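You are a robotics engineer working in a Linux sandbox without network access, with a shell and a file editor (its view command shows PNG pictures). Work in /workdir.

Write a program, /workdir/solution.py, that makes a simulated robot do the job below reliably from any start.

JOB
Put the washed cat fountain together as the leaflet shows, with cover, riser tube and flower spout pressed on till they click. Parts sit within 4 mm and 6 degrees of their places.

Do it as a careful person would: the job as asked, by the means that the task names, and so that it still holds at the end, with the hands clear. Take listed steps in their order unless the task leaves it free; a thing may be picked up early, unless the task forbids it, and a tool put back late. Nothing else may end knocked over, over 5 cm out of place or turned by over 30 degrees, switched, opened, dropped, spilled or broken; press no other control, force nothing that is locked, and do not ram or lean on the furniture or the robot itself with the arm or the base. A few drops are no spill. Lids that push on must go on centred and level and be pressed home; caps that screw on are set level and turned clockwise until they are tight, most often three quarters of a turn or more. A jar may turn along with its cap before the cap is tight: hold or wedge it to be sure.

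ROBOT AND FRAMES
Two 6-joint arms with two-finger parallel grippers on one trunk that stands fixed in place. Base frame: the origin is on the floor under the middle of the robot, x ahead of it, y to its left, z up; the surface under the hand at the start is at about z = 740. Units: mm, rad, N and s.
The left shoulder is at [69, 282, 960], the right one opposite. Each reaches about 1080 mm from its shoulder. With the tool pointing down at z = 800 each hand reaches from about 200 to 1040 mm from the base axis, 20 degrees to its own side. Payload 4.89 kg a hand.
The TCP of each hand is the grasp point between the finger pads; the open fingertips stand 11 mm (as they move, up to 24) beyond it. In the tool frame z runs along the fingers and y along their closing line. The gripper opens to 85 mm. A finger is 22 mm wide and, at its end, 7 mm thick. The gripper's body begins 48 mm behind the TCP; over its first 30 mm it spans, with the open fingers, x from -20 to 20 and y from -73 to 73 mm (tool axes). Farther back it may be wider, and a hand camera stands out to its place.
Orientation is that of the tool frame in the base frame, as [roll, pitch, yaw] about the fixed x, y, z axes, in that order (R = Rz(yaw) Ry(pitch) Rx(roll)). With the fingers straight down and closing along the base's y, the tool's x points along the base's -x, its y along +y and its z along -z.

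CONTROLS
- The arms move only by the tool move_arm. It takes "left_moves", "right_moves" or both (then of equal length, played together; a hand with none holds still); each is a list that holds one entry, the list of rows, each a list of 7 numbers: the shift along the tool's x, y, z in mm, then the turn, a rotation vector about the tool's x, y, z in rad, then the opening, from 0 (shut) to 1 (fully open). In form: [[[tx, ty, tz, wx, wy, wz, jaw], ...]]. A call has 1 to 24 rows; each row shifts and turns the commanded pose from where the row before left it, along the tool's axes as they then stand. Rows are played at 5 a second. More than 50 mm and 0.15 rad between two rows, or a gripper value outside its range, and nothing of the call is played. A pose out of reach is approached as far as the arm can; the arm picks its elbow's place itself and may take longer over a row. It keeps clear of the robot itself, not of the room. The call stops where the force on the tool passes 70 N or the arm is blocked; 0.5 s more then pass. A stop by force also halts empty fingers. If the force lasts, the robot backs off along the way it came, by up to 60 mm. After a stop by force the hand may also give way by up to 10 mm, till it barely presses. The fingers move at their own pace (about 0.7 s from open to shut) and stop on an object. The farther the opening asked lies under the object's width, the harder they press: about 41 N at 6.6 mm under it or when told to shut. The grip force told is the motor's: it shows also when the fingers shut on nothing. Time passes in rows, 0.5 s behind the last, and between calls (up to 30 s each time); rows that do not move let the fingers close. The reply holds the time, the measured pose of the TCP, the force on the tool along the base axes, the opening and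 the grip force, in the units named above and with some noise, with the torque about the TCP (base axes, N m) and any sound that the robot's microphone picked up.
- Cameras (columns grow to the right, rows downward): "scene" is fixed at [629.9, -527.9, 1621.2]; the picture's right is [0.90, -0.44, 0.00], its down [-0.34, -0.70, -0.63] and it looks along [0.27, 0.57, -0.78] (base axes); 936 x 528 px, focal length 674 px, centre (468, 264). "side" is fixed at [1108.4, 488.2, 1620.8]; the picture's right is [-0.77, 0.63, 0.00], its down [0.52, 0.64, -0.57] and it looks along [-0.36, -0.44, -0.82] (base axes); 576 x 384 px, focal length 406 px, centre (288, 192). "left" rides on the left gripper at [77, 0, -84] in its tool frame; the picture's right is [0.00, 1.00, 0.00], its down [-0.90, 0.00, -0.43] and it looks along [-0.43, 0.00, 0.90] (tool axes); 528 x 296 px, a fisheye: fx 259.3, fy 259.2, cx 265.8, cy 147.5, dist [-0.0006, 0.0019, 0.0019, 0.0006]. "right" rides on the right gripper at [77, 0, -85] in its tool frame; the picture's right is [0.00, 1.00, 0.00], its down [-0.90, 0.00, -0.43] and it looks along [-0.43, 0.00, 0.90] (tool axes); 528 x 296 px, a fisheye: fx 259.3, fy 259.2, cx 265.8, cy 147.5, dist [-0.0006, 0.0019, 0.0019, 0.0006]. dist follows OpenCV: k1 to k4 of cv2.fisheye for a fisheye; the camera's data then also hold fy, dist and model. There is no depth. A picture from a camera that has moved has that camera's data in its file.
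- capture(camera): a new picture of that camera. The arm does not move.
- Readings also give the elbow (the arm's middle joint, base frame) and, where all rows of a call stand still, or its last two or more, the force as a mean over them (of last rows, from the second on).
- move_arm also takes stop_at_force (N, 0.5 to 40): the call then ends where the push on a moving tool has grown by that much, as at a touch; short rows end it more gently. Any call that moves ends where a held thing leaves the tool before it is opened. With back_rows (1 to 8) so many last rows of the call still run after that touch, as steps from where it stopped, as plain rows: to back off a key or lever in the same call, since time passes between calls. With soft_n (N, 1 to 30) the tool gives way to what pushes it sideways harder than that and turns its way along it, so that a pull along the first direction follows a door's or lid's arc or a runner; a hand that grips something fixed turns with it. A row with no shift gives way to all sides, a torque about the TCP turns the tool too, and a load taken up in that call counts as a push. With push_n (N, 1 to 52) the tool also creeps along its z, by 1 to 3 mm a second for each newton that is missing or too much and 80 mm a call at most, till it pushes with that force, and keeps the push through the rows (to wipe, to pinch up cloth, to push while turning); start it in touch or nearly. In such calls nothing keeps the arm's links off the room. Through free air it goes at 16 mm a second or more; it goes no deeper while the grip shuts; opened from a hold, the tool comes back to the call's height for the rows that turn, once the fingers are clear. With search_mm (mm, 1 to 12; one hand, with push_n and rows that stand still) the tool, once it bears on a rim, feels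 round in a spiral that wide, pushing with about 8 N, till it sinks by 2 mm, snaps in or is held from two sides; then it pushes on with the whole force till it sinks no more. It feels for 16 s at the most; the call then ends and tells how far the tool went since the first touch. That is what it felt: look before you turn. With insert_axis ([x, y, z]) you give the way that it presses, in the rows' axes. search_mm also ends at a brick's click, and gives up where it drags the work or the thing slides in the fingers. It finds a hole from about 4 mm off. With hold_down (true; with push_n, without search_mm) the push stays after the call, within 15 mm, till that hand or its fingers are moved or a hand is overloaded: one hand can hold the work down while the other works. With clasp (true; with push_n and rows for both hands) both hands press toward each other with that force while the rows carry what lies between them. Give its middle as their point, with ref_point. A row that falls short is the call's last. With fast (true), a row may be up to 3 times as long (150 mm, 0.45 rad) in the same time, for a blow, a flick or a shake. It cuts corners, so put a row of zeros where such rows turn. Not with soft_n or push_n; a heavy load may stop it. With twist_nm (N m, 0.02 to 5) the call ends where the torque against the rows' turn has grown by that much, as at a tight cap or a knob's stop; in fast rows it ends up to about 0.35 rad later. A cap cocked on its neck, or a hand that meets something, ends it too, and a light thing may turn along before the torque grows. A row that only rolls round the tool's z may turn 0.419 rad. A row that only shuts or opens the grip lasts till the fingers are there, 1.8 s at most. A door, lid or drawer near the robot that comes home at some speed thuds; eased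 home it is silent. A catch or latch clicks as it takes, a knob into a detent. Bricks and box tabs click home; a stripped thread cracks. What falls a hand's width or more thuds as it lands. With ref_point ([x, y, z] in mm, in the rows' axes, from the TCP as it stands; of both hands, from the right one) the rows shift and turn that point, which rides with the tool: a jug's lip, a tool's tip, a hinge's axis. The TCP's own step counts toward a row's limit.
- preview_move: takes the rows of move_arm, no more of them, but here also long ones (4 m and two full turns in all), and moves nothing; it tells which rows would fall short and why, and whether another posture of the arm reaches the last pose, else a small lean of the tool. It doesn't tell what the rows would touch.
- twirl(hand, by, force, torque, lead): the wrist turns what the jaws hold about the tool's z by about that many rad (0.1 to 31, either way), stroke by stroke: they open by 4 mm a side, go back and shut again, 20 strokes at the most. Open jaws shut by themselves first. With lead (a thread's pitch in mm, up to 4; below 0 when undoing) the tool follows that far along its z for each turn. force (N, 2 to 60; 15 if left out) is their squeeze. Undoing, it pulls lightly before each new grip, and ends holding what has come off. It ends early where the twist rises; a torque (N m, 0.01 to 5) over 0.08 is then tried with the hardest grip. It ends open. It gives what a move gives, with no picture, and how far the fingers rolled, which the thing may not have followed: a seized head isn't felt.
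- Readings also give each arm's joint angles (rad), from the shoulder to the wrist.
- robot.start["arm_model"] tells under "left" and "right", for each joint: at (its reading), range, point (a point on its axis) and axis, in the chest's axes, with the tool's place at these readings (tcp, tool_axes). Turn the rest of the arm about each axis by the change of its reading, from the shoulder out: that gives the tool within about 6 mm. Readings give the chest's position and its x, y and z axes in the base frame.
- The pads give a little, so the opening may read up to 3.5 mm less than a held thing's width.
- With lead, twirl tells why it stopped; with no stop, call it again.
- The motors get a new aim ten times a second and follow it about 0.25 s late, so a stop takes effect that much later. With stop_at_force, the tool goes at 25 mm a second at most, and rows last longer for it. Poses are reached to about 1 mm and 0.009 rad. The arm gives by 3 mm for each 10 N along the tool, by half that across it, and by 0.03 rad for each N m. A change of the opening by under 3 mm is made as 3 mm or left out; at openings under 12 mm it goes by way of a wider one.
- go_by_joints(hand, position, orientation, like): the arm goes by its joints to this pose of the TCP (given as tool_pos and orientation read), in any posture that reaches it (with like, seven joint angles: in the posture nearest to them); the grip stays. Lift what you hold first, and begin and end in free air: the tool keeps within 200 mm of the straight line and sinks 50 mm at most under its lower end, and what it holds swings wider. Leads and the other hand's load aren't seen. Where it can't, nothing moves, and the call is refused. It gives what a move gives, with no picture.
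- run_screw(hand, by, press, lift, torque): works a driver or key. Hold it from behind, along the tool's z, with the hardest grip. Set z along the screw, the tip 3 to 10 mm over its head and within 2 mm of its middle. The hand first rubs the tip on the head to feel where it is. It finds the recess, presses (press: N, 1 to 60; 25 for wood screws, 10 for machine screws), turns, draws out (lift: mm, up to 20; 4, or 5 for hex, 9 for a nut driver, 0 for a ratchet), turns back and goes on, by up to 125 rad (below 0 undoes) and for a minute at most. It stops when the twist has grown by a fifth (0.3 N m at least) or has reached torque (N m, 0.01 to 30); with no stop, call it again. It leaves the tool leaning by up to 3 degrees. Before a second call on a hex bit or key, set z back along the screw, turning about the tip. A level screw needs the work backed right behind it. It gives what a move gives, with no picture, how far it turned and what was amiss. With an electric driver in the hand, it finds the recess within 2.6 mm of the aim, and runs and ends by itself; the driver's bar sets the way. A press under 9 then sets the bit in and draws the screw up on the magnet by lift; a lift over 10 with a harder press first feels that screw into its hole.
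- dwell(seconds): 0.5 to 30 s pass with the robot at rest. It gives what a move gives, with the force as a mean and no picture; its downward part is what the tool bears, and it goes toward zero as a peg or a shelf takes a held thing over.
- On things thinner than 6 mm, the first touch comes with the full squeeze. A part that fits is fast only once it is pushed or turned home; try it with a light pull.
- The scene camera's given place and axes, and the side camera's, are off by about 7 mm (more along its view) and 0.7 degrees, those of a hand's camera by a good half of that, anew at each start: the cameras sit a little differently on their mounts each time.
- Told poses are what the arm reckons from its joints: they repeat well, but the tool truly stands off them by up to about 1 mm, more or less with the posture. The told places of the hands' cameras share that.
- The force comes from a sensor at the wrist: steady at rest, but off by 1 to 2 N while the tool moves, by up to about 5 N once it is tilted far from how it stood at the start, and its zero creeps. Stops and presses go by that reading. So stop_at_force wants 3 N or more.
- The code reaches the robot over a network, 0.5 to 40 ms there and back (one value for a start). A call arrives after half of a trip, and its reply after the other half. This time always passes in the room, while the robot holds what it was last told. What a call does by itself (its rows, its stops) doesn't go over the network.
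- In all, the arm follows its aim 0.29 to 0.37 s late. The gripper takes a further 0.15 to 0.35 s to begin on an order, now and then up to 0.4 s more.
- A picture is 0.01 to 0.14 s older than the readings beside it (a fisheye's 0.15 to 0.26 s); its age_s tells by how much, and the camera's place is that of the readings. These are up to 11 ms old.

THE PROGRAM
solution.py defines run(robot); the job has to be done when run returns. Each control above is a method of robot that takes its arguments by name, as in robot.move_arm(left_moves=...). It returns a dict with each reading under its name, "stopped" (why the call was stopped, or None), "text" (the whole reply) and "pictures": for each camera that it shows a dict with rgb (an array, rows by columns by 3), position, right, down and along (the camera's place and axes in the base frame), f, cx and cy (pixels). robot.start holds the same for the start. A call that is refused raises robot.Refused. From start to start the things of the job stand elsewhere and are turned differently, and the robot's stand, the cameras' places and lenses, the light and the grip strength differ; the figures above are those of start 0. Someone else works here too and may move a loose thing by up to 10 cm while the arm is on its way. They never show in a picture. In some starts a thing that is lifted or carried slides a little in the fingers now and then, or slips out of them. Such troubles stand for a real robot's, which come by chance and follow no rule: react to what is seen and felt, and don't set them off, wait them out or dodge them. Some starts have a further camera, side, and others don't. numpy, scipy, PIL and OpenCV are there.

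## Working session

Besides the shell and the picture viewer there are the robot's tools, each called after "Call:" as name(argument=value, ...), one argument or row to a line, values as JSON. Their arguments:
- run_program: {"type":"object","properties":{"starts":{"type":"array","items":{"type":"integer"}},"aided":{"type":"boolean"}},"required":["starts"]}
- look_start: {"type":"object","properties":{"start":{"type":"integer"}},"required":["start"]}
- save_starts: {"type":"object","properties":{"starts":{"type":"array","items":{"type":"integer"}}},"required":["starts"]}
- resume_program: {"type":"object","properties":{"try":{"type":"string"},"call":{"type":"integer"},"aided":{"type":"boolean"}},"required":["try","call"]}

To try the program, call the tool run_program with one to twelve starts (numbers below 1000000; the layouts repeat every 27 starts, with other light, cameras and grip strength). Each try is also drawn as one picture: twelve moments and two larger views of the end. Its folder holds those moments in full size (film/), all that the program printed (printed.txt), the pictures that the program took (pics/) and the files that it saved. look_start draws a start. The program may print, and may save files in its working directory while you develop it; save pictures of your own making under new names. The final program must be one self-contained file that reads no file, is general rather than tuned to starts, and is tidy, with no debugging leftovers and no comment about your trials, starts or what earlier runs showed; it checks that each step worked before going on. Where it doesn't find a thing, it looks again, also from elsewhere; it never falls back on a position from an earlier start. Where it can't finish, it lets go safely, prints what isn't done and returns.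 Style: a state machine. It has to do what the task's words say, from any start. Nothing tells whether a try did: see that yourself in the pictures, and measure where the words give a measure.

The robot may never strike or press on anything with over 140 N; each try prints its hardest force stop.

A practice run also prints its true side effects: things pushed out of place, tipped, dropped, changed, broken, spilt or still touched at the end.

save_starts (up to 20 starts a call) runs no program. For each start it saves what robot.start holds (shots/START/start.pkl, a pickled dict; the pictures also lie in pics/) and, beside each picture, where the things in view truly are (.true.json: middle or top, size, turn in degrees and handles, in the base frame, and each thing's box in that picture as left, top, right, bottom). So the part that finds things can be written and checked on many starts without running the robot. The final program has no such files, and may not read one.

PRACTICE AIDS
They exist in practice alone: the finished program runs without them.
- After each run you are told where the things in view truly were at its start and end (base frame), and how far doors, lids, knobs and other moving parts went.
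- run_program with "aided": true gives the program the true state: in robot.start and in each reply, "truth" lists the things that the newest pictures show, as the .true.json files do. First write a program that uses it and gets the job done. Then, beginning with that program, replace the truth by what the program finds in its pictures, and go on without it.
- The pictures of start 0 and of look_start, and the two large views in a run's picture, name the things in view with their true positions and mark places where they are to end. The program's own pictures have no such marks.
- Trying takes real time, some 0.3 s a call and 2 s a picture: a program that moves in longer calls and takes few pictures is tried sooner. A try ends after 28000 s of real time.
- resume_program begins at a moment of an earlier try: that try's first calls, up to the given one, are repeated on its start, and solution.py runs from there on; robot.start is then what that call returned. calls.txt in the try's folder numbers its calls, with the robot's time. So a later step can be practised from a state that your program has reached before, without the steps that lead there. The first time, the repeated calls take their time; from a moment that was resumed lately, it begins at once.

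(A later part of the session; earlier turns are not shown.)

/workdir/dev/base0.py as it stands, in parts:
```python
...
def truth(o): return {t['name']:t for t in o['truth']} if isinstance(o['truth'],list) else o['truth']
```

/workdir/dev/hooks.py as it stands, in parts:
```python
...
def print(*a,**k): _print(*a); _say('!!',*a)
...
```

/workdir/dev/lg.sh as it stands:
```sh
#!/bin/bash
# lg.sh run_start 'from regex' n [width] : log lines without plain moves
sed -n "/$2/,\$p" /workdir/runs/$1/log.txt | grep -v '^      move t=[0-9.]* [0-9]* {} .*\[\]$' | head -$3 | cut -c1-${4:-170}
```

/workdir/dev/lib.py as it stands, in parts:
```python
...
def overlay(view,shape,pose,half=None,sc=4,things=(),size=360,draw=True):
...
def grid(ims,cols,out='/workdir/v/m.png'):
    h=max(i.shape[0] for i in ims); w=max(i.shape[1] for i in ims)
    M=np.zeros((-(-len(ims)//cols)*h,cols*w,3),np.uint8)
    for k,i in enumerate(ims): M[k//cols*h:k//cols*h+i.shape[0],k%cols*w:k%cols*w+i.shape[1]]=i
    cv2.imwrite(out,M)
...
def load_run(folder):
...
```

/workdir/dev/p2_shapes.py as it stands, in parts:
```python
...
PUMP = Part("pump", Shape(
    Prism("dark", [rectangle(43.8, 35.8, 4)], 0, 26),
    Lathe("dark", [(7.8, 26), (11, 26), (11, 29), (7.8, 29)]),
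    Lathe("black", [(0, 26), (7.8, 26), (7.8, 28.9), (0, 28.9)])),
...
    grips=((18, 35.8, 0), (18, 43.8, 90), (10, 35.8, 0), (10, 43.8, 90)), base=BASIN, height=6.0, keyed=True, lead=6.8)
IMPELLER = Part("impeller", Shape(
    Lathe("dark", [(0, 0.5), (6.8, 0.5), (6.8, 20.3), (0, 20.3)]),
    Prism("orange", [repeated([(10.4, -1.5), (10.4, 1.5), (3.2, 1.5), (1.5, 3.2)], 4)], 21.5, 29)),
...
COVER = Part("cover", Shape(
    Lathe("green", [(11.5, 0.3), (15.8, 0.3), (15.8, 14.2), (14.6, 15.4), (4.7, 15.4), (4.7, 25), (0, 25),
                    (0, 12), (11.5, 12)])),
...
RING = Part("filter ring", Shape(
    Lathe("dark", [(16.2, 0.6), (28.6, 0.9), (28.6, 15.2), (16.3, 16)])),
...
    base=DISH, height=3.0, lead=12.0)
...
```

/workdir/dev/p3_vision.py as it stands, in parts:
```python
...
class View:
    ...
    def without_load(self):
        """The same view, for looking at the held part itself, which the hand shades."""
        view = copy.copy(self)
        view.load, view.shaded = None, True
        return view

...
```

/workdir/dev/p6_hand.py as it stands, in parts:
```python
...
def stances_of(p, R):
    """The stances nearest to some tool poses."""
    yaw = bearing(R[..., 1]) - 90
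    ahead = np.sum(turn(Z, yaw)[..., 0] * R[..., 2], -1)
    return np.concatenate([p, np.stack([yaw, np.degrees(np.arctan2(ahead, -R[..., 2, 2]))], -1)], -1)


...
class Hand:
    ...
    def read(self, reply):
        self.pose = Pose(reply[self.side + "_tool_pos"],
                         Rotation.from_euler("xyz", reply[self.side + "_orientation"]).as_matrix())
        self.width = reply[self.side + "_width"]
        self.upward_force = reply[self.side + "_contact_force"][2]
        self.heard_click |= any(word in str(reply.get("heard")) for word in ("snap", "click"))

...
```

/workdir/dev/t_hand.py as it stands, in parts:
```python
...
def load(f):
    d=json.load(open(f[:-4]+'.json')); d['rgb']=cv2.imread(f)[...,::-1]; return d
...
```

```bash
cd /workdir && cp dev/t_a.py dev/t_inhand.py; cat > dev/t_a.py <<'EOF'
exec(open('/workdir/dev/lib.py').read())
ims=[]
for r,part,k in (('016_start0',RING,1),('016_start4',RING,1),('016_start0',COVER,1),('016_start7',COVER,1),('016_start0',PUMP,1),('016_start22',PUMP,1),('016_start6',PUMP,1),('016_start6',IMPELLER,1)):
    vs,d=load_run(r)
    v=[v for v in vs if v.loadname==part.name and v.state=='carry'][k]; t=v.truth[TN[part]]; print(r,part.name,t['tilt'],t['foot_top_z'],v.load[1].p,stances_of(v.tool.p,v.tool.R),v.width)
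    ims.append(overlay(v.without_load(),part.shape,v.load[1],size=300,half=90))
grid(ims,4)
EOF
python dev/t_a.py; dev/lg.sh 016_start0 '^APPROACH .filter' 16
```

```text
016_start0 filter ring 1 [874.0, 891.0] [735.53  48.91 869.93] [732.1   48.9  892.9   -0.37  15.18] 56.0
016_start4 filter ring 1 [871.0, 889.0] [ 716.53 -143.45  871.99] [ 714.8  -143.    895.4   -14.88    7.1 ] 57.3
016_start0 cover 1 [823.0, 849.0] [736.21  47.02 823.62] [ 736.2    46.7   849.4  -105.4     0.17] 31.9
016_start7 cover 0 [823.0, 849.0] [803.7   -8.88 823.36] [ 803.9    -8.1   848.3  -104.77    0.11] 31.5
016_start0 pump 2 [820.0, 851.0] [737.54  46.87 823.96] [737.5   47.1  856.2  -93.31  -0.17] 35.9
016_start22 pump 1 [824.0, 853.0] [876.62  -3.35 823.28] [874.1   -3.2  857.2    2.43   7.62] 44.1
016_start6 pump 1 [824.0, 853.0] [746.31  29.4  823.13] [746.1   29.5  856.4  -14.3    0.29] 35.8
016_start6 impeller 1 [823.0, 853.0] [745.12  28.4  823.6 ] [755.    14.4  862.2  -54.96 -52.08] 16.6
APPROACH [filter ring] t=310 real 519 right [736.7  49.5 895.8   0.2   0.1]
    examine [43] filter ring 0.65 seen 1.00 at [940.3  99.4 749. ] tilt 0.6 yaw -0 ERR [-0.7  1.4 -0.7] tilt 0
      move t=323.9 14 {'stop_at_force': 5.0} p [936.9  99.7 792.4] F [ 1.   0.2 -0.3] w 69.9 []
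    examine [44] filter ring 0.71 seen 1.00 at [939.8  99.5 749.5] tilt 0.9 yaw 0 ERR [-1.3  1.5 -0.2] tilt 0
GRASP [filter ring] t=325 real 532 left [936.9  99.8 792.3   0.1  15.7]
      move t=328.3 5 {'stop_at_force': 5.0} p [936.4  99.7 772. ] F [ 1.  -0.2  0.5] w 69.9 []
    width 56.4
CARRY [filter ring] t=332 real 542 left [936.2  99.5 852.   -0.4  16.4]
    in hand True shift [-0.4  0.4 -2.7] turn [ 0.1 -1.5 -0. ] ERR [ 1.   1.3 -2.1] tilt 1
    examine [45, 46] dish 0.96 seen 0.74 at [735.6  48.9 800.2] tilt 0.7 yaw 0 ERR [-1.5  1.   0.3] tilt 0
    examine [45, 46] dish 0.97 seen 0.74 at [735.6  48.9 800.2] tilt 0.7 yaw 0 ERR [-1.5  1.   0.4] tilt 0
INSERT [filter ring] t=337 real 552 left [732.1  48.9 892.9  -0.4  15.2]
      move t=342.9 17 {'stop_at_force': 4.0} p [733.1  48.8 823.8] F [ 1.1 -0.6  1.3] w 56.0 ['stopped in row 17 (left hand): the force on the tool changed']
      move t=344.7 6 {'push_n': 13.3} p [733.1  48.8 823.4] F [-1.8  0.8 14. ] w 56.0 []
      move t=346.4 5 {'push_n': 1.0} p [733.2  48.8 823.8] F [ 1.2 -0.6  1.5] w 56.0 []
VERIFY [filter ring] t=349 real 583 left [733.2  48.7 879.8  -0.4  13.5]
```

View /workdir/v/m.png

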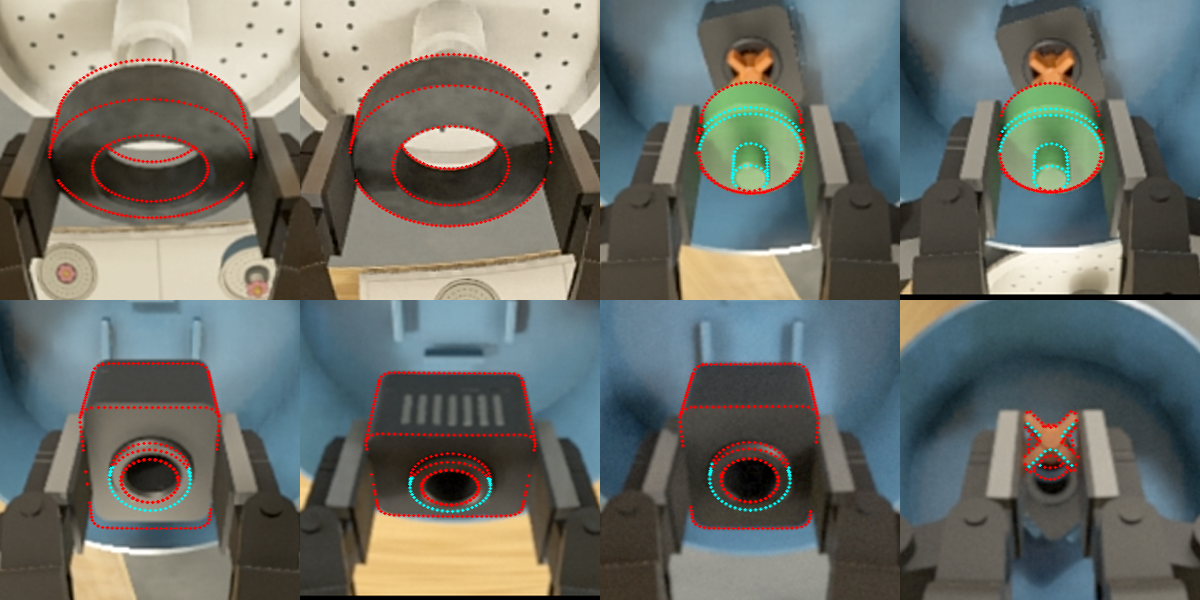

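```bash
cd /workdir/dev; wc -l p*.py; cat p0_head.py p1_geometry.py p2_shapes.py
```

```text
    1 p0_head.py
  219 p1_geometry.py
   88 p2_shapes.py
  240 p3_vision.py
   78 p3_vision_b.py
   85 p4_arm.py
  234 p5_world.py
  158 p6_hand.py
  193 p7_plan.py
  368 p8_job.py
 1664 total
"""Put the cat fountain together as its leaflet shows."""
import copy
import math
from dataclasses import dataclass
from functools import cached_property
from itertools import chain

import cv2
import numpy as np
from scipy.spatial.transform import Rotation

X, Y, Z = np.eye(3)
TABLE_Z = 740.0
TABLE_AREA = ((330, -700), (1400, 700))
UPRIGHT = (0, 0)                        # as (tilt, spin); see lying()
AT_REST = (3, 3, 0.4, 0.5, 0.5, 8)      # how far a thing on a known floor may be off its guessed pose


# --------------------------------------------------------------------------
# Frames (lengths in mm, angles in degrees unless named otherwise)
# --------------------------------------------------------------------------

def turn(axis, degrees):
    """Rotation matrix about a unit axis; an array of angles gives a stack of them."""
    return Rotation.from_rotvec(np.multiply.outer(np.radians(degrees), axis)).as_matrix()


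def wrap(degrees, period=360.0):
    return (degrees + period / 2) % period - period / 2


def unit(v):
    return v / np.maximum(np.linalg.norm(v, axis=-1, keepdims=True), 1e-9)


def bearing(v):
    return np.degrees(np.arctan2(v[..., 1], v[..., 0]))


def attitude(yaw, pitch):
    """Tool axes with a level closing line. Pitch 0 points straight down; a positive
    pitch swings the fingers toward the yaw direction, away from the hand's camera."""
    return turn(Z, yaw) @ turn(Y, -np.asarray(pitch, float)) @ np.diag([-1.0, 1.0, -1.0])


class Pose:
    """A rigid placement."""

    def __init__(self, p=(0, 0, 0), R=np.eye(3)):
        self.p, self.R = np.array(p, float), np.array(R, float)

    def __matmul__(self, other):
        return Pose(self.apply(other.p), self.R @ other.R)

    def inverse(self):
        return Pose(-self.p @ self.R, self.R.T)

    def apply(self, points):
        return np.asarray(points) @ self.R.T + self.p

    def local(self, points):
        return (np.asarray(points) - self.p) @ self.R

    def shifted(self, by):
        return Pose(self.p + by, self.R)

    @property
    def axis(self):
        return self.R[:, 2]

    @property
    def tilt(self):
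        return math.degrees(math.acos(np.clip(self.R[2, 2], -1, 1)))

    @property
    def yaw(self):
        return float(bearing(self.R[:, 0]))


# --------------------------------------------------------------------------
# Shapes: used to find things in pictures and to keep the arms clear of them
# --------------------------------------------------------------------------

class Section:
    """Flat polygons with their signed distance held in a raster."""

    def __init__(self, polygons, cell=0.25, margin=80.0):
        self.polygons = [np.array(p, float) for p in polygons]
        corners = np.vstack(self.polygons)
        self.cell, self.low, self.high = cell, corners.min(0) - margin, corners.max(0) + margin
        inside = np.zeros(((self.high - self.low) / cell + 2).astype(int)[::-1], np.uint8)
        for polygon in self.polygons:
            cv2.fillPoly(inside, [np.rint((polygon - self.low) / cell).astype(np.int32)], 1)
        self.raster = cell * (cv2.distanceTransform(1 - inside, cv2.DIST_L2, 5)
                              - cv2.distanceTransform(inside, cv2.DIST_L2, 5) + inside)

    def distance(self, u, v):
        cu, cv = np.clip(u, self.low[0], self.high[0]), np.clip(v, self.low[1], self.high[1])
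        d = self.raster[((cv - self.low[1]) / self.cell + 0.5).astype(int),
                        ((cu - self.low[0]) / self.cell + 0.5).astype(int)]
        return np.where(d > 0, np.sqrt(d * d + (u - cu) ** 2 + (v - cv) ** 2), d)


def along_line(a, b, spacing):
    """Evenly spaced points inside a segment, each with the segment's direction."""
    a, b = np.asarray(a, float), np.asarray(b, float)
    n = max(1, round(np.linalg.norm(b - a) / spacing))
    return a + np.outer((np.arange(n) + 0.5) / n, b - a), np.tile(unit(b - a), (n, 1))


class Lathe:
    """A solid turned about z from a closed (radius, height) profile."""

    def __init__(self, colour, profile):
        self.colour, self.profile = colour, np.array(profile, float)
        self.section = Section([self.profile, self.profile * (-1, 1)])
        r, z = self.profile.T
        self.hull = np.vstack([np.c_[r * math.cos(a), r * math.sin(a), z]
                               for a in np.radians(range(0, 360, 15))])

    def distance(self, points):
        return self.section.distance(np.hypot(points[..., 0], points[..., 1]), points[..., 2])

    def edges(self, eye, spacing):
        """Rims, and the flanks' contour lines as seen from the eye."""
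        for (r, z), (r2, z2) in zip(self.profile, np.roll(self.profile, -1, 0)):
            if r > 0:
                a = np.linspace(0, 2 * math.pi, max(12, round(2 * math.pi * r / spacing)), endpoint=False)
                yield (np.c_[r * np.cos(a), r * np.sin(a), np.full_like(a, z)],
                       np.c_[-np.sin(a), np.cos(a), 0 * a])
            if r > 0 and z2 - z > 2:
                cosine = (r + (eye[2] - z) * (r2 - r) / (z2 - z)) / max(math.hypot(*eye[:2]), 1e-6)
                for side in (-1, 1) if abs(cosine) < 1 else ():
                    a = math.atan2(eye[1], eye[0]) + side * math.acos(cosine)
                    out = np.array([math.cos(a), math.sin(a), 0])
                    yield along_line(r * out + z * Z, r2 * out + z2 * Z, spacing)


class Prism:
    """Flat polygons drawn out along z."""

    def __init__(self, colour, polygons, bottom, top, cell=0.25):
        self.colour, self.bottom, self.top = colour, bottom, top
        self.section = Section(polygons, cell)
        flat = np.vstack(self.section.polygons)
        self.hull = np.vstack([np.c_[flat, np.full(len(flat), z)] for z in (bottom, top)])

    def distance(self, points):
        d = self.section.distance(points[..., 0], points[..., 1])
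        h = np.maximum(self.bottom - points[..., 2], points[..., 2] - self.top)
        return np.where((d > 0) & (h > 0), np.hypot(d, h), np.maximum(d, h))

    def edges(self, eye, spacing):
        """Both outlines, and the upright edges that are sharp or form a contour."""
        for polygon in self.section.polygons:
            sides = np.roll(polygon, -1, 0) - polygon
            ends = np.cumsum(np.linalg.norm(sides, axis=1))
            at = np.arange(spacing / 2, ends[-1], spacing)
            k, ways = np.searchsorted(ends, at), unit(sides)
            flat = polygon[k] + sides[k] - (ends[k] - at)[:, None] * ways[k]
            for z in (self.bottom, self.top):
                yield np.c_[flat, np.full(len(k), z)], np.c_[ways[k], np.zeros(len(k))]
            facing = np.sum((eye[:2] - polygon) * ways[:, ::-1] * (1, -1), 1) > 0
            sharp = np.sum(ways * np.roll(ways, 1, 0), 1) < 0.6
            for corner in polygon[sharp | (facing != np.roll(facing, 1))]:
                yield along_line((*corner, self.bottom), (*corner, self.top), spacing)


class Shape:
    """A thing made of solids, with its origin under its middle and z up."""

    def __init__(self, *solids):
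        self.solids = solids
        self.hull = np.vstack([s.hull for s in solids])
        self.middle = (self.hull.min(0) + self.hull.max(0)) / 2
        self.radius = np.linalg.norm(self.hull - self.middle, axis=1).max()
        self.height = self.hull[:, 2].max()
        self.round = all(isinstance(s, Lathe) for s in solids)

    def distance(self, points):
        return np.min([s.distance(points) for s in self.solids], 0)

    def first_hit(self, eye, through, step=0.8):
        """For rays from the eye: how far past each point the shape is first met, and which solid."""
        way = unit(through - eye)
        nearest = np.sum((self.middle - through) * way, 1)
        travel = nearest - self.radius
        solid = np.full(len(through), -1)
        live = np.arange(len(through))
        while len(live):
            d = np.array([s.distance(through[live] + travel[live, None] * way[live]) for s in self.solids])
            hit = d.min(0) < -0.1
            solid[live[hit]] = d.argmin(0)[hit]
            travel[live[~hit]] += np.maximum(d.min(0)[~hit], step)
            live = live[~hit & (travel[live] < nearest[live] + self.radius)]
        return np.where(solid >= 0, travel, np.inf), solid


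def lying(yaw, tilt, spin):
    """The axes of a thing that is spun about its own z, then tipped toward the yaw direction."""
    return turn(Z, yaw) @ turn(Y, tilt) @ turn(Z, spin)


def resting(shape, R, xy, floor):
    """The pose of a shape, turned by R, that touches a floor with its middle over xy."""
    middle = R @ shape.middle
    return Pose((xy[0] - middle[0], xy[1] - middle[1], floor - (shape.hull @ R[2]).min()), R)


def rectangle(length, width, corner=0.0, centre=(0, 0)):
    """An anticlockwise rectangle with rounded corners."""
    angles = np.radians(np.linspace(0, 90, 6) if corner else [45])
    return np.array([(centre[0] + sx * (length / 2 - corner) + corner * math.cos(a + k * math.pi / 2),
                      centre[1] + sy * (width / 2 - corner) + corner * math.sin(a + k * math.pi / 2))
                     for k, (sx, sy) in enumerate(((1, 1), (-1, 1), (-1, -1), (1, -1))) for a in angles])


def repeated(points, times):
    """Flat points repeated evenly round the origin."""
    return np.vstack([np.array(points) @ turn(Z, 360 * k / times)[:2, :2].T for k in range(times)])


def petal(centre, radius, spread):
    a = np.radians(np.linspace(-spread, spread, 14, endpoint=False))
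    return np.c_[centre + radius * np.cos(a), radius * np.sin(a)]


# --------------------------------------------------------------------------
# The things of the job
# --------------------------------------------------------------------------

@dataclass(frozen=True, eq=False)
class Part:
    """A part of the fountain: how it looks, how it is held and where it goes."""
    name: str
    shape: Shape
    patches: tuple          # (colour, size, height) of the patches by which it stands out from above
    likely: float           # the share of its outline that has to show to take it as found
    period: float = 0.0     # the turn after which it looks the same; 0 if it is round
    rests: tuple = ()       # (tilt, spin) of the ways it can lie other than upright
    grips: tuple = ()       # (height, width, yaw of the hand) of the places to hold it
    base: "Part" = None     # the part it goes on
    height: float = 0.0     # of its foot over that part's foot
    keyed: bool = False     # it has to be turned like its base
    lead: float = 0.0       # how far over its place it stops if it lands on a rim
    drop: float = 0.0       # it slides the last so many mm home by its own weight
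    clicks: bool = False


BASIN = Part("basin", Shape(
    Lathe("blue", [(0, 0), (79, 0), (85.8, 57.3), (82.4, 58), (74.5, 6), (0, 6)])),
    patches=(("blue", 170, 40),), likely=0.5)
PUMP_SEAT = Shape(Prism("lit", [rectangle(2.8, 20, centre=(x, 0)) for x in (-24.8, 24.8)]
                        + [rectangle(28, 2.8, centre=(0, y)) for y in (-20.8, 20.8)], 6, 12.8))

PUMP = Part("pump", Shape(
    Prism("dark", [rectangle(43.8, 35.8, 4)], 0, 26),
    Lathe("dark", [(7.8, 26), (11, 26), (11, 29), (7.8, 29)]),
    Lathe("black", [(0, 26), (7.8, 26), (7.8, 28.9), (0, 28.9)])),
    patches=(("black", 44, 20),), likely=0.5, period=180, rests=((90, 90), (90, 0), (180, 0)),
    grips=((18, 35.8, 0), (18, 43.8, 90), (10, 35.8, 0), (10, 43.8, 90)), base=BASIN, height=6.0, keyed=True, lead=6.8)

IMPELLER = Part("impeller", Shape(
    Lathe("dark", [(0, 0.5), (6.8, 0.5), (6.8, 20.3), (0, 20.3)]),
    Prism("orange", [repeated([(10.4, -1.5), (10.4, 1.5), (3.2, 1.5), (1.5, 3.2)], 4)], 21.5, 29)),
    patches=(("orange", 20, 22),), likely=0.4, period=90, rests=((86, 45), (180, 0)), grips=((25, 17, 45),),
    base=PUMP, height=8.0, lead=22.0, drop=9.0)

COVER = Part("cover", Shape(
    Lathe("green", [(11.5, 0.3), (15.8, 0.3), (15.8, 14.2), (14.6, 15.4), (4.7, 15.4), (4.7, 25), (0, 25),
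                    (0, 12), (11.5, 12)])),
    patches=(("green", 32, 14),), likely=0.5, rests=((90, 0), (137, 0), (180, 0)), grips=((9, 31.6, 0),),
    base=PUMP, height=26.0, lead=10.0, clicks=True)

TUBE = Part("riser tube", Shape(
    Lathe("white", [(5.3, 0.3), (8, 0.3), (8, 50.6), (4.75, 50.8), (4.75, 58.5), (0, 58.5), (0, 11), (5.3, 11)])),
    patches=(("white", 28, 12), ("white", 16, 52)), likely=0.56, rests=((90, 0),), grips=((28, 16, 0), (39, 16, 0)),
    base=COVER, height=15.5, lead=10.0, clicks=True)

DISH = Part("dish", Shape(
    Lathe("white", [(8.7, 0), (77, 0), (79, 8), (85.5, 8), (85.4, 10.6), (75.3, 10.6), (73.5, 3), (15, 3),
                    (15, 33.5), (13.8, 35), (8.7, 35)])),
    patches=(("white", 170, 8),), likely=0.55, grips=((24, 30, 0),), base=TUBE, height=2.5, lead=10.0)

RING = Part("filter ring", Shape(
    Lathe("dark", [(16.2, 0.6), (28.6, 0.9), (28.6, 15.2), (16.3, 16)])),
    patches=(("black", 56, 10),), likely=0.46, rests=((90, 0),), grips=((9.5, 57.6, 0),),
    base=DISH, height=3.0, lead=12.0)

FLOWER = Part("flower spout", Shape(
    Lathe("pink", [(5.3, 0), (12, 0), (12, 11.4), (0, 11.4), (0, 10), (5.3, 10)]),
    Prism("pink", [repeated(petal(16.5, 9.5, 90), 6)], 11.4, 15.4),
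    Lathe("yellow", [(0, 15.4), (9.4, 15.4), (9.4, 23.6), (7.5, 26.4), (0, 26.4)])),
    patches=(("pink", 50, 14),), likely=0.48, period=60, rests=((39, 0), (148, 0), (180, 0)),
    grips=((13.4, 52, 30),), base=DISH, height=48.5, lead=8.0, clicks=True)

LEAFLET_ORDER = (PUMP, IMPELLER, COVER, TUBE, DISH, RING, FLOWER)
PLAINEST_FIRST = (BASIN, DISH, FLOWER, COVER, IMPELLER, PUMP, RING, TUBE)

TRAYS = {BASIN: (80.0, 6.0), DISH: (76.0, 3.0)}      # radius and height of the floors that things can fall on

BOARD = Shape(Prism("grey", [rectangle(690, 330)], 0, 9.6, cell=1.0))
BOARD_RIM = Shape(Prism("grey", [rectangle(706, 346)], -10, 9.6, cell=1.0))
PEG = Shape(Lathe("orange", [(0, 0), (6, 0), (6, 10), (0, 10)]))
PEG_ON_BOARD = Pose((-250, -20, 9.6))
LEAFLET = Shape(Prism("white", [rectangle(420, 306)], 0, 1, cell=1.0))
LEAFLET_ROOM = Shape(Prism("white", [rectangle(490, 326)], -20, 6, cell=1.0))
LEAFLET_LEAN = 60.0
```

```bash
cd /workdir/dev; cat p3_vision.py p3_vision_b.py
```

```text
# --------------------------------------------------------------------------
# Pictures
# --------------------------------------------------------------------------

def sample(image, pixels):
    """Bilinear look-up at (..., 2) pixel positions."""
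    flat = pixels.reshape(-1, 2).astype(np.float32)
    grid = np.resize(flat, (len(flat) // 1024 + 1, 1024, 2))
    values = cv2.remap(image, grid, None, cv2.INTER_LINEAR, borderMode=cv2.BORDER_REPLICATE)
    return values.reshape(-1, *image.shape[2:])[:len(flat)].reshape(pixels.shape[:-1] + image.shape[2:])


class Mount:
    """How a camera truly sits, as a shift and a turn (rad) from its told place."""

    def __init__(self):
        self.error = np.zeros(6)

    def pose(self):
        return Pose(self.error[:3], Rotation.from_rotvec(self.error[3:]).as_matrix())


class View:
    """One picture with its camera."""

    def __init__(self, picture, mount, blockers=np.zeros((0, 4)), load=None):
        self.rgb = np.asarray(picture["rgb"], np.float32)
        self.soft = cv2.GaussianBlur(self.rgb, (0, 0), 0.7)
        self.told = Pose(picture["position"], Rotation.from_matrix(
            np.array([picture[k] for k in ("right", "down", "along")]).T).as_matrix())
        self.mount, self.blockers, self.load = mount, blockers, load
        self.focal = np.array([picture["f"], picture.get("fy", picture["f"])])
        self.centre = np.array([picture["cx"], picture["cy"]]) - 0.5
        self.fisheye = picture.get("dist") if picture.get("model") == "fisheye" else None
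        self.shaded = False
        self.tones = {}

    @property
    def pose(self):
        return self.told @ self.mount.pose()

    def without_load(self):
        """The same view, for looking at the held part itself, which the hand shades."""
        view = copy.copy(self)
        view.load, view.shaded = None, True
        return view

    def image_of(self, c):
        """Pixels of points given in the camera's own axes."""
        if self.fisheye is None:
            return c[..., :2] / np.maximum(c[..., 2:], 1.0) * self.focal + self.centre
        r = np.maximum(np.hypot(c[..., 0], c[..., 1]), 1e-9)
        a = np.arctan2(r, c[..., 2])
        a = a * np.polyval([*self.fisheye[::-1], 1.0], a * a)
        return c[..., :2] * (a / r)[..., None] * self.focal + self.centre

    def project(self, points):
        return self.image_of(self.pose.local(points))

    def shows(self, pixels, border=3):
        height, width = self.rgb.shape[:2]
        inside = np.all((pixels > border) & (pixels < (width - 1 - border, height - 1 - border)), -1)
        if self.fisheye is not None:
            inside &= np.linalg.norm(pixels - self.centre, axis=-1) < 0.5 * width
        return inside

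    def looks_down_on(self, points):
        return unit(self.pose.p - points)[..., 2] > 0.45

    def hidden(self, points, things=()):
        """Which points lie behind the robot's own body or behind one of the placed shapes."""
        eye = self.pose.p
        covered = np.zeros(len(points), bool)
        if len(self.blockers):
            way, length = unit(points - eye), np.linalg.norm(points - eye, axis=1)
            centres, radii = self.blockers[:, :3] - eye, self.blockers[:, 3] + 1.0
            along = way @ centres.T
            covered = np.any((np.sum(centres ** 2, 1) - along ** 2 < radii ** 2)
                             & (along > 0) & (along < length[:, None]), 1)
        for shape, pose in [*things, self.load] if self.load else things:
            covered |= shape.first_hit(pose.local(eye), pose.local(points))[0] < -2.0
        return covered

    @cached_property
    def unblocked(self):
        """A picture that fades from 1 to 0 toward its border and toward the robot's own hand."""
        rows, columns = np.indices(self.rgb.shape[:2])
        mask = self.shows(np.dstack([columns, rows])).astype(np.uint8)
        for c, radius in zip(self.told.local(self.blockers[:, :3]), self.blockers[:, 3] + 4.0):
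            if c[2] > radius:
                cv2.circle(mask, self.image_of(c).astype(int), int(self.focal[0] * radius / np.linalg.norm(c)), 0, -1)
        return np.minimum(cv2.distanceTransform(mask, cv2.DIST_L2, 3) / 25, 1) ** 2

    def tone(self, colour):
        """A picture that is high where a thing of that colour is, and varies little with the light."""
        if colour not in self.tones:
            r, g, b = cv2.split(np.log(self.soft + 12.0))
            self.tones[colour] = {
                "blue": lambda: b - r, "green": lambda: g - (r + b) / 2, "yellow": lambda: g - b,
                "pink": lambda: 1.5 * ((r + b) / 2 - g), "orange": lambda: r - g,
                "white": lambda: 2 * np.min([r, g, b], 0) - np.max([r, g, b], 0),
                "grey": lambda: np.min([r, g, b], 0) - np.max([r, g, b], 0),
                "lit": lambda: np.max([r, g, b], 0), "black": lambda: -np.max([r, g, b], 0),
            }[colour]()
        return self.tones[colour]


class Outline:
    """Points on those edges of a placed shape that a view should show."""

    def __init__(self, shape, pose, view, things=(), pixels_apart=3.0):
        eye = pose.local(view.pose.p)
        pixel = np.linalg.norm(eye - shape.middle) / view.focal[0]
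        spacing = max(pixels_apart * pixel, shape.radius / 25)
        points, ways = map(np.vstack, zip(*(e for s in shape.solids for e in s.edges(eye, spacing))))
        across = np.cross(ways, unit(points - eye))
        aside = max(0.8, 0.8 * pixel) * unit(across)
        rays = np.vstack([points, points - aside, points + aside])
        travel, solid = shape.first_hit(eye, rays)
        colours = np.array([s.colour for s in shape.solids] + ["nothing"])[solid]
        dark = np.flatnonzero(colours == "dark")
        if len(dark):
            hits, up = rays[dark] + (travel[dark, None] - 0.6) * unit(rays[dark] - eye), 0.5 * pose.R[2]
            colours[dark] = np.where(shape.distance(hits + up) - shape.distance(hits - up) > 0.55, "lit", "black")
        (own, before, beyond), (_, inner, outer) = travel.reshape(3, -1), colours.reshape(3, -1)
        flip = beyond < before
        inner, outer = np.where(flip, outer, inner), np.where(flip, inner, outer)
        ways[flip] *= -1
        placed = pose.apply(points)
        keep = (own > -2.0) & (inner != "nothing") & (np.linalg.norm(across, axis=1) > 0.3)
        self.total = max(1, int(keep.sum()))
        keep &= view.shows(view.project(placed))
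        keep[keep] = ~view.hidden(placed[keep], things)
        self.view, self.points, self.ways = view, points[keep], ways[keep]
        self.colour, self.contrasts = inner[keep], (inner != outer)[keep]
        self.either_way = ((inner == "lit") & (outer != "black") | (inner == "white") & view.shaded)[keep]

    def in_picture(self, pose):
        """The points' pixels and outward normals."""
        pixels = self.view.project(pose.apply(self.points))
        way = unit(self.view.project(pose.apply(self.points + 0.1 * self.ways)) - pixels)
        return pixels, way[:, ::-1] * (1, -1)

    def tone_drop(self, pixels, normals):
        """How much each point's own colour falls off outward, at (points, k, 2) pixels."""
        drop = np.zeros(pixels.shape[:-1])
        for colour in set(self.colour):
            rows = self.colour == colour
            tone, out = self.view.tone(colour), 1.5 * normals[rows, None]
            drop[rows] = sample(tone, pixels[rows] - out) - sample(tone, pixels[rows] + out)
        return drop

    def rate(self, slope, pixels, normals):
        """How well (0 to 1) edges of a given slope at (points, k, 2) pixels suit the points."""
        gate = np.clip(self.tone_drop(pixels, normals) / 0.15, 0, 1)
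        gate[self.either_way] = np.maximum(gate[self.either_way], 0.7)
        return np.clip((slope - 0.02) / 0.08, 0, 1) * np.where(self.contrasts[:, None], gate, 0.5)

    def strength(self, pixels, normals):
        """How well the picture's slopes at (points, k, 2) pixels suit the points."""
        inner, outer = (sample(self.view.soft, pixels + side * normals[:, None]) for side in (-1, 1))
        slope = np.linalg.norm(outer - inner, axis=2) / ((inner + outer).mean(2) + 50.0)
        return self.rate(slope, pixels, normals)

    def seek(self, pose, reach):
        """Edges in the picture along each normal: pixels, normals, offsets and strengths (0 to 1)."""
        pixels, normals = self.in_picture(pose)
        steps = np.arange(-reach - 1.5, reach + 1.6, 0.5)
        probes = pixels[:, None] + steps[:, None] * normals[:, None]
        colours = sum(sample(self.view.rgb, probes + k * normals[:, None, ::-1] * (1, -1)) for k in (-1, 0, 1)) / 3
        slope = np.linalg.norm(colours[:, 4:] + colours[:, 3:-1] - colours[:, 1:-3] - colours[:, :-4], axis=2)
        slope /= 3.5 * (colours.mean((1, 2))[:, None] + 25.0)
        low, mid, high = slope[:, :-2], slope[:, 1:-1], slope[:, 2:]
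        peak = (mid >= low) & (mid > high)
        offsets = steps[3:-3] + 0.25 * (high - low) / np.where(peak, 2 * mid - low - high, np.inf)
        return pixels, normals, offsets, peak * self.rate(mid, probes[:, 3:-3], normals)


@dataclass
class Match:
    """A shape fitted to pictures."""
    pose: Pose = None
    score: float = 0.0          # the share of its outline in view that was found
    seen: float = 0.0           # the share of its outline that is in view
    evidence: float = -np.inf   # found less missed outline, for choosing between poses of one shape


def fit(shape, guess, views, spread, axes=np.eye(3), things=(), mount=None, reaches=(5, 3, 2)):
    """Move a shape till its edges lie on those in the views.

    spread: how far the guess may be off along and about the axes (mm and degrees).
    mount: a camera mount to be found along with the pose.
    """
    sigma = np.r_[spread[:3], np.radians(spread[3:]), [4.0] * 3, [0.008] * 3]
    state = np.r_[np.zeros(6), mount.error if mount else np.zeros(6)]
    spin = np.r_[0, 0, 0, guess.axis @ axes, np.zeros(6)] * shape.round
    prior = np.diag(sigma ** -2.0) + 1e7 * np.outer(spin, spin)
    free = 12 if mount else 6
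    pivot = guess.apply(shape.middle)

    def placed():
        R = Rotation.from_rotvec(axes @ state[3:6]).as_matrix()
        return Pose(pivot + axes @ state[:3] + R @ (guess.p - pivot), R @ guess.R)

    for reach in reaches:
        outlines = [Outline(shape, placed(), view, things) for view in views]
        found = [(o, *o.seek(placed(), reach)) for o in outlines if len(o.points) > 5]
        for width in np.linspace(0.6 * reach, 0.3 * reach, 4):
            pose = placed()
            normal, rhs = prior.copy(), -prior @ state
            for outline, pixels, normals, offsets, strength in found:
                camera, points = outline.view.pose, pose.apply(outline.points)
                c = camera.local(points)
                now = outline.view.image_of(c)
                misses = offsets - np.sum((now - pixels) * normals, 1)[:, None]
                weights = strength * np.exp(-0.5 * (misses / width) ** 2)
                total = weights.sum(1)
                miss = np.sum(weights * misses, 1) / (total + 1e-9)
                slope = np.stack([np.sum((outline.view.image_of(c + 0.1 * e) - now) * normals, 1) / 0.1
                                  for e in (X, Y, Z)], 1)
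                world = slope @ camera.R.T
                J = np.c_[world @ axes, np.cross(points - pose.apply(shape.middle), world) @ axes,
                          -slope, -np.cross(c, slope)]
                weight = np.minimum(total, 1.0) * np.where(outline.contrasts, 1.0, 0.2)
                normal += J.T @ (J * weight[:, None])
                rhs += J.T @ (weight * miss)
            state[:free] += np.linalg.solve(normal[:free, :free], rhs[:free])
            if mount:
                mount.error = state[6:].copy()

    pose, scores, evidence = placed(), [], 0.0
    for outline, *_ in found:
        _, _, offsets, strength = outline.seek(pose, 2)
        hits = np.max(strength * np.clip(2.0 - np.abs(offsets) / 0.8, 0, 1), 1)[outline.contrasts]
        scores.append(hits.sum() / max(len(hits), 8))
        evidence += np.sum(hits - 0.45)
    seen = np.mean([len(o.points) / o.total for o in outlines])
    return Match(pose, float(np.mean(scores)) if scores else 0.0, float(seen), float(evidence))


def search(shape, guesses, views, shifts, things=()):
    """Try each guessed pose at each shift; gives (score, pose) per guess, best first."""
    results = []
    for guess in guesses:
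        scores, weights = np.zeros(len(shifts)), 1e-6
        for view in views:
            outline = Outline(shape, guess, view, things)
            if outline.contrasts.sum() < 6:
                continue
            pixels = view.project(guess.apply(outline.points)[:, None] + shifts)
            weight = len(pixels) / outline.total
            scores += weight * np.mean(outline.strength(pixels, outline.in_picture(guess)[1]) * view.shows(pixels), 0)
            weights += weight
        results.append((scores.max() / weights, guess.shifted(shifts[scores.argmax()])))
    return sorted(results, key=lambda result: -result[0])


def square_of_shifts(reach, step, first=X, second=Y):
    steps = np.arange(-round(reach / step), round(reach / step) + 1) * step
    return (steps[:, None, None] * first + steps[:, None] * second).reshape(-1, 3)


class Chart:
    """The table top as seen from above, merged from several views."""

    def __init__(self, views, low, high, cell):
        self.views, self.cell = views, cell
        self.xy = np.stack(np.meshgrid(*(np.arange(a, b, cell) for a, b in zip(low, high)), indexing="ij"), -1)

    def tone(self, colour, z):
        """A colour's tone at a height, or at one for each cell; near views count most."""
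        points = np.dstack([self.xy, np.broadcast_to(z, self.xy.shape[:2])])
        total, weights = 0.0, 1e-9
        for view in self.views:
            c = view.pose.local(points)
            pixels = view.image_of(c)
            weight = sample(view.unblocked, pixels) * (300.0 ** 2 / np.sum(c * c, -1)) ** 3
            weight *= view.shows(pixels) & view.looks_down_on(points)
            total, weights = total + weight * sample(view.tone(colour), pixels), weights + weight
        seen = weights > 1e-4
        tone = total / weights
        return np.where(seen, tone, np.median(tone[seen]) if seen.any() else 0.0).astype(np.float32)

    def footprint(self, points):
        """The cells under and right beside the hull of some points."""
        cells = np.rint((points[:, 1::-1] - self.xy[0, 0, ::-1]) / self.cell).astype(np.int32)
        mask = cv2.fillConvexPoly(np.zeros(self.xy.shape[:2], np.uint8), cv2.convexHull(cells), 1)
        return cv2.dilate(mask, np.ones((3, 3), np.uint8)) > 0

    def spots(self, colour, z, size, count, chance):
        """The places where a patch of about that size stands out most in a colour, weighted by a chance."""
        span = int(1.4 * size / self.cell) | 1
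        tone = self.tone(colour, z)
        tone = cv2.morphologyEx(np.maximum(tone, np.percentile(tone[chance > 0], 70)), cv2.MORPH_TOPHAT,
                                cv2.getStructuringElement(cv2.MORPH_ELLIPSE, (span, span)))
        tone = cv2.GaussianBlur(tone * chance, (0, 0), 0.25 * size / self.cell)
        for _ in range(count):
            best = np.unravel_index(tone.argmax(), tone.shape)
            yield self.xy[best]
            tone[np.linalg.norm(self.xy - self.xy[best], axis=-1) < 0.6 * size] = -1

    def panel(self, shape, floor):
        """The pose at which a large flat rectangle on the floor shows best."""
        corner = shape.hull.max(0)
        tone = self.tone(shape.solids[0].colour, floor + corner[2])
        offsets = square_of_shifts(1.2 * shape.radius, self.cell)
        inland = np.minimum(self.xy - self.xy[0, 0], self.xy[-1, -1] - self.xy).min(-1) > 0.7 * shape.radius
        best = (-np.inf, None)
        for yaw in range(0, 180, 2):
            outside = np.max(np.abs(offsets @ turn(Z, yaw))[:, :2] - corner[:2], 1)
            kernel = (-np.sign(outside) * (np.abs(outside) < 40)).reshape(math.isqrt(len(offsets)), -1)
            response = cv2.filter2D(tone - tone.mean(), -1, kernel, borderType=cv2.BORDER_REPLICATE) * inland
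            if response.max() > best[0]:
                xy = self.xy[np.unravel_index(response.argmax(), response.shape)]
                best = (response.max(), Pose((*xy, floor), turn(Z, yaw)))
        return best[1]
```

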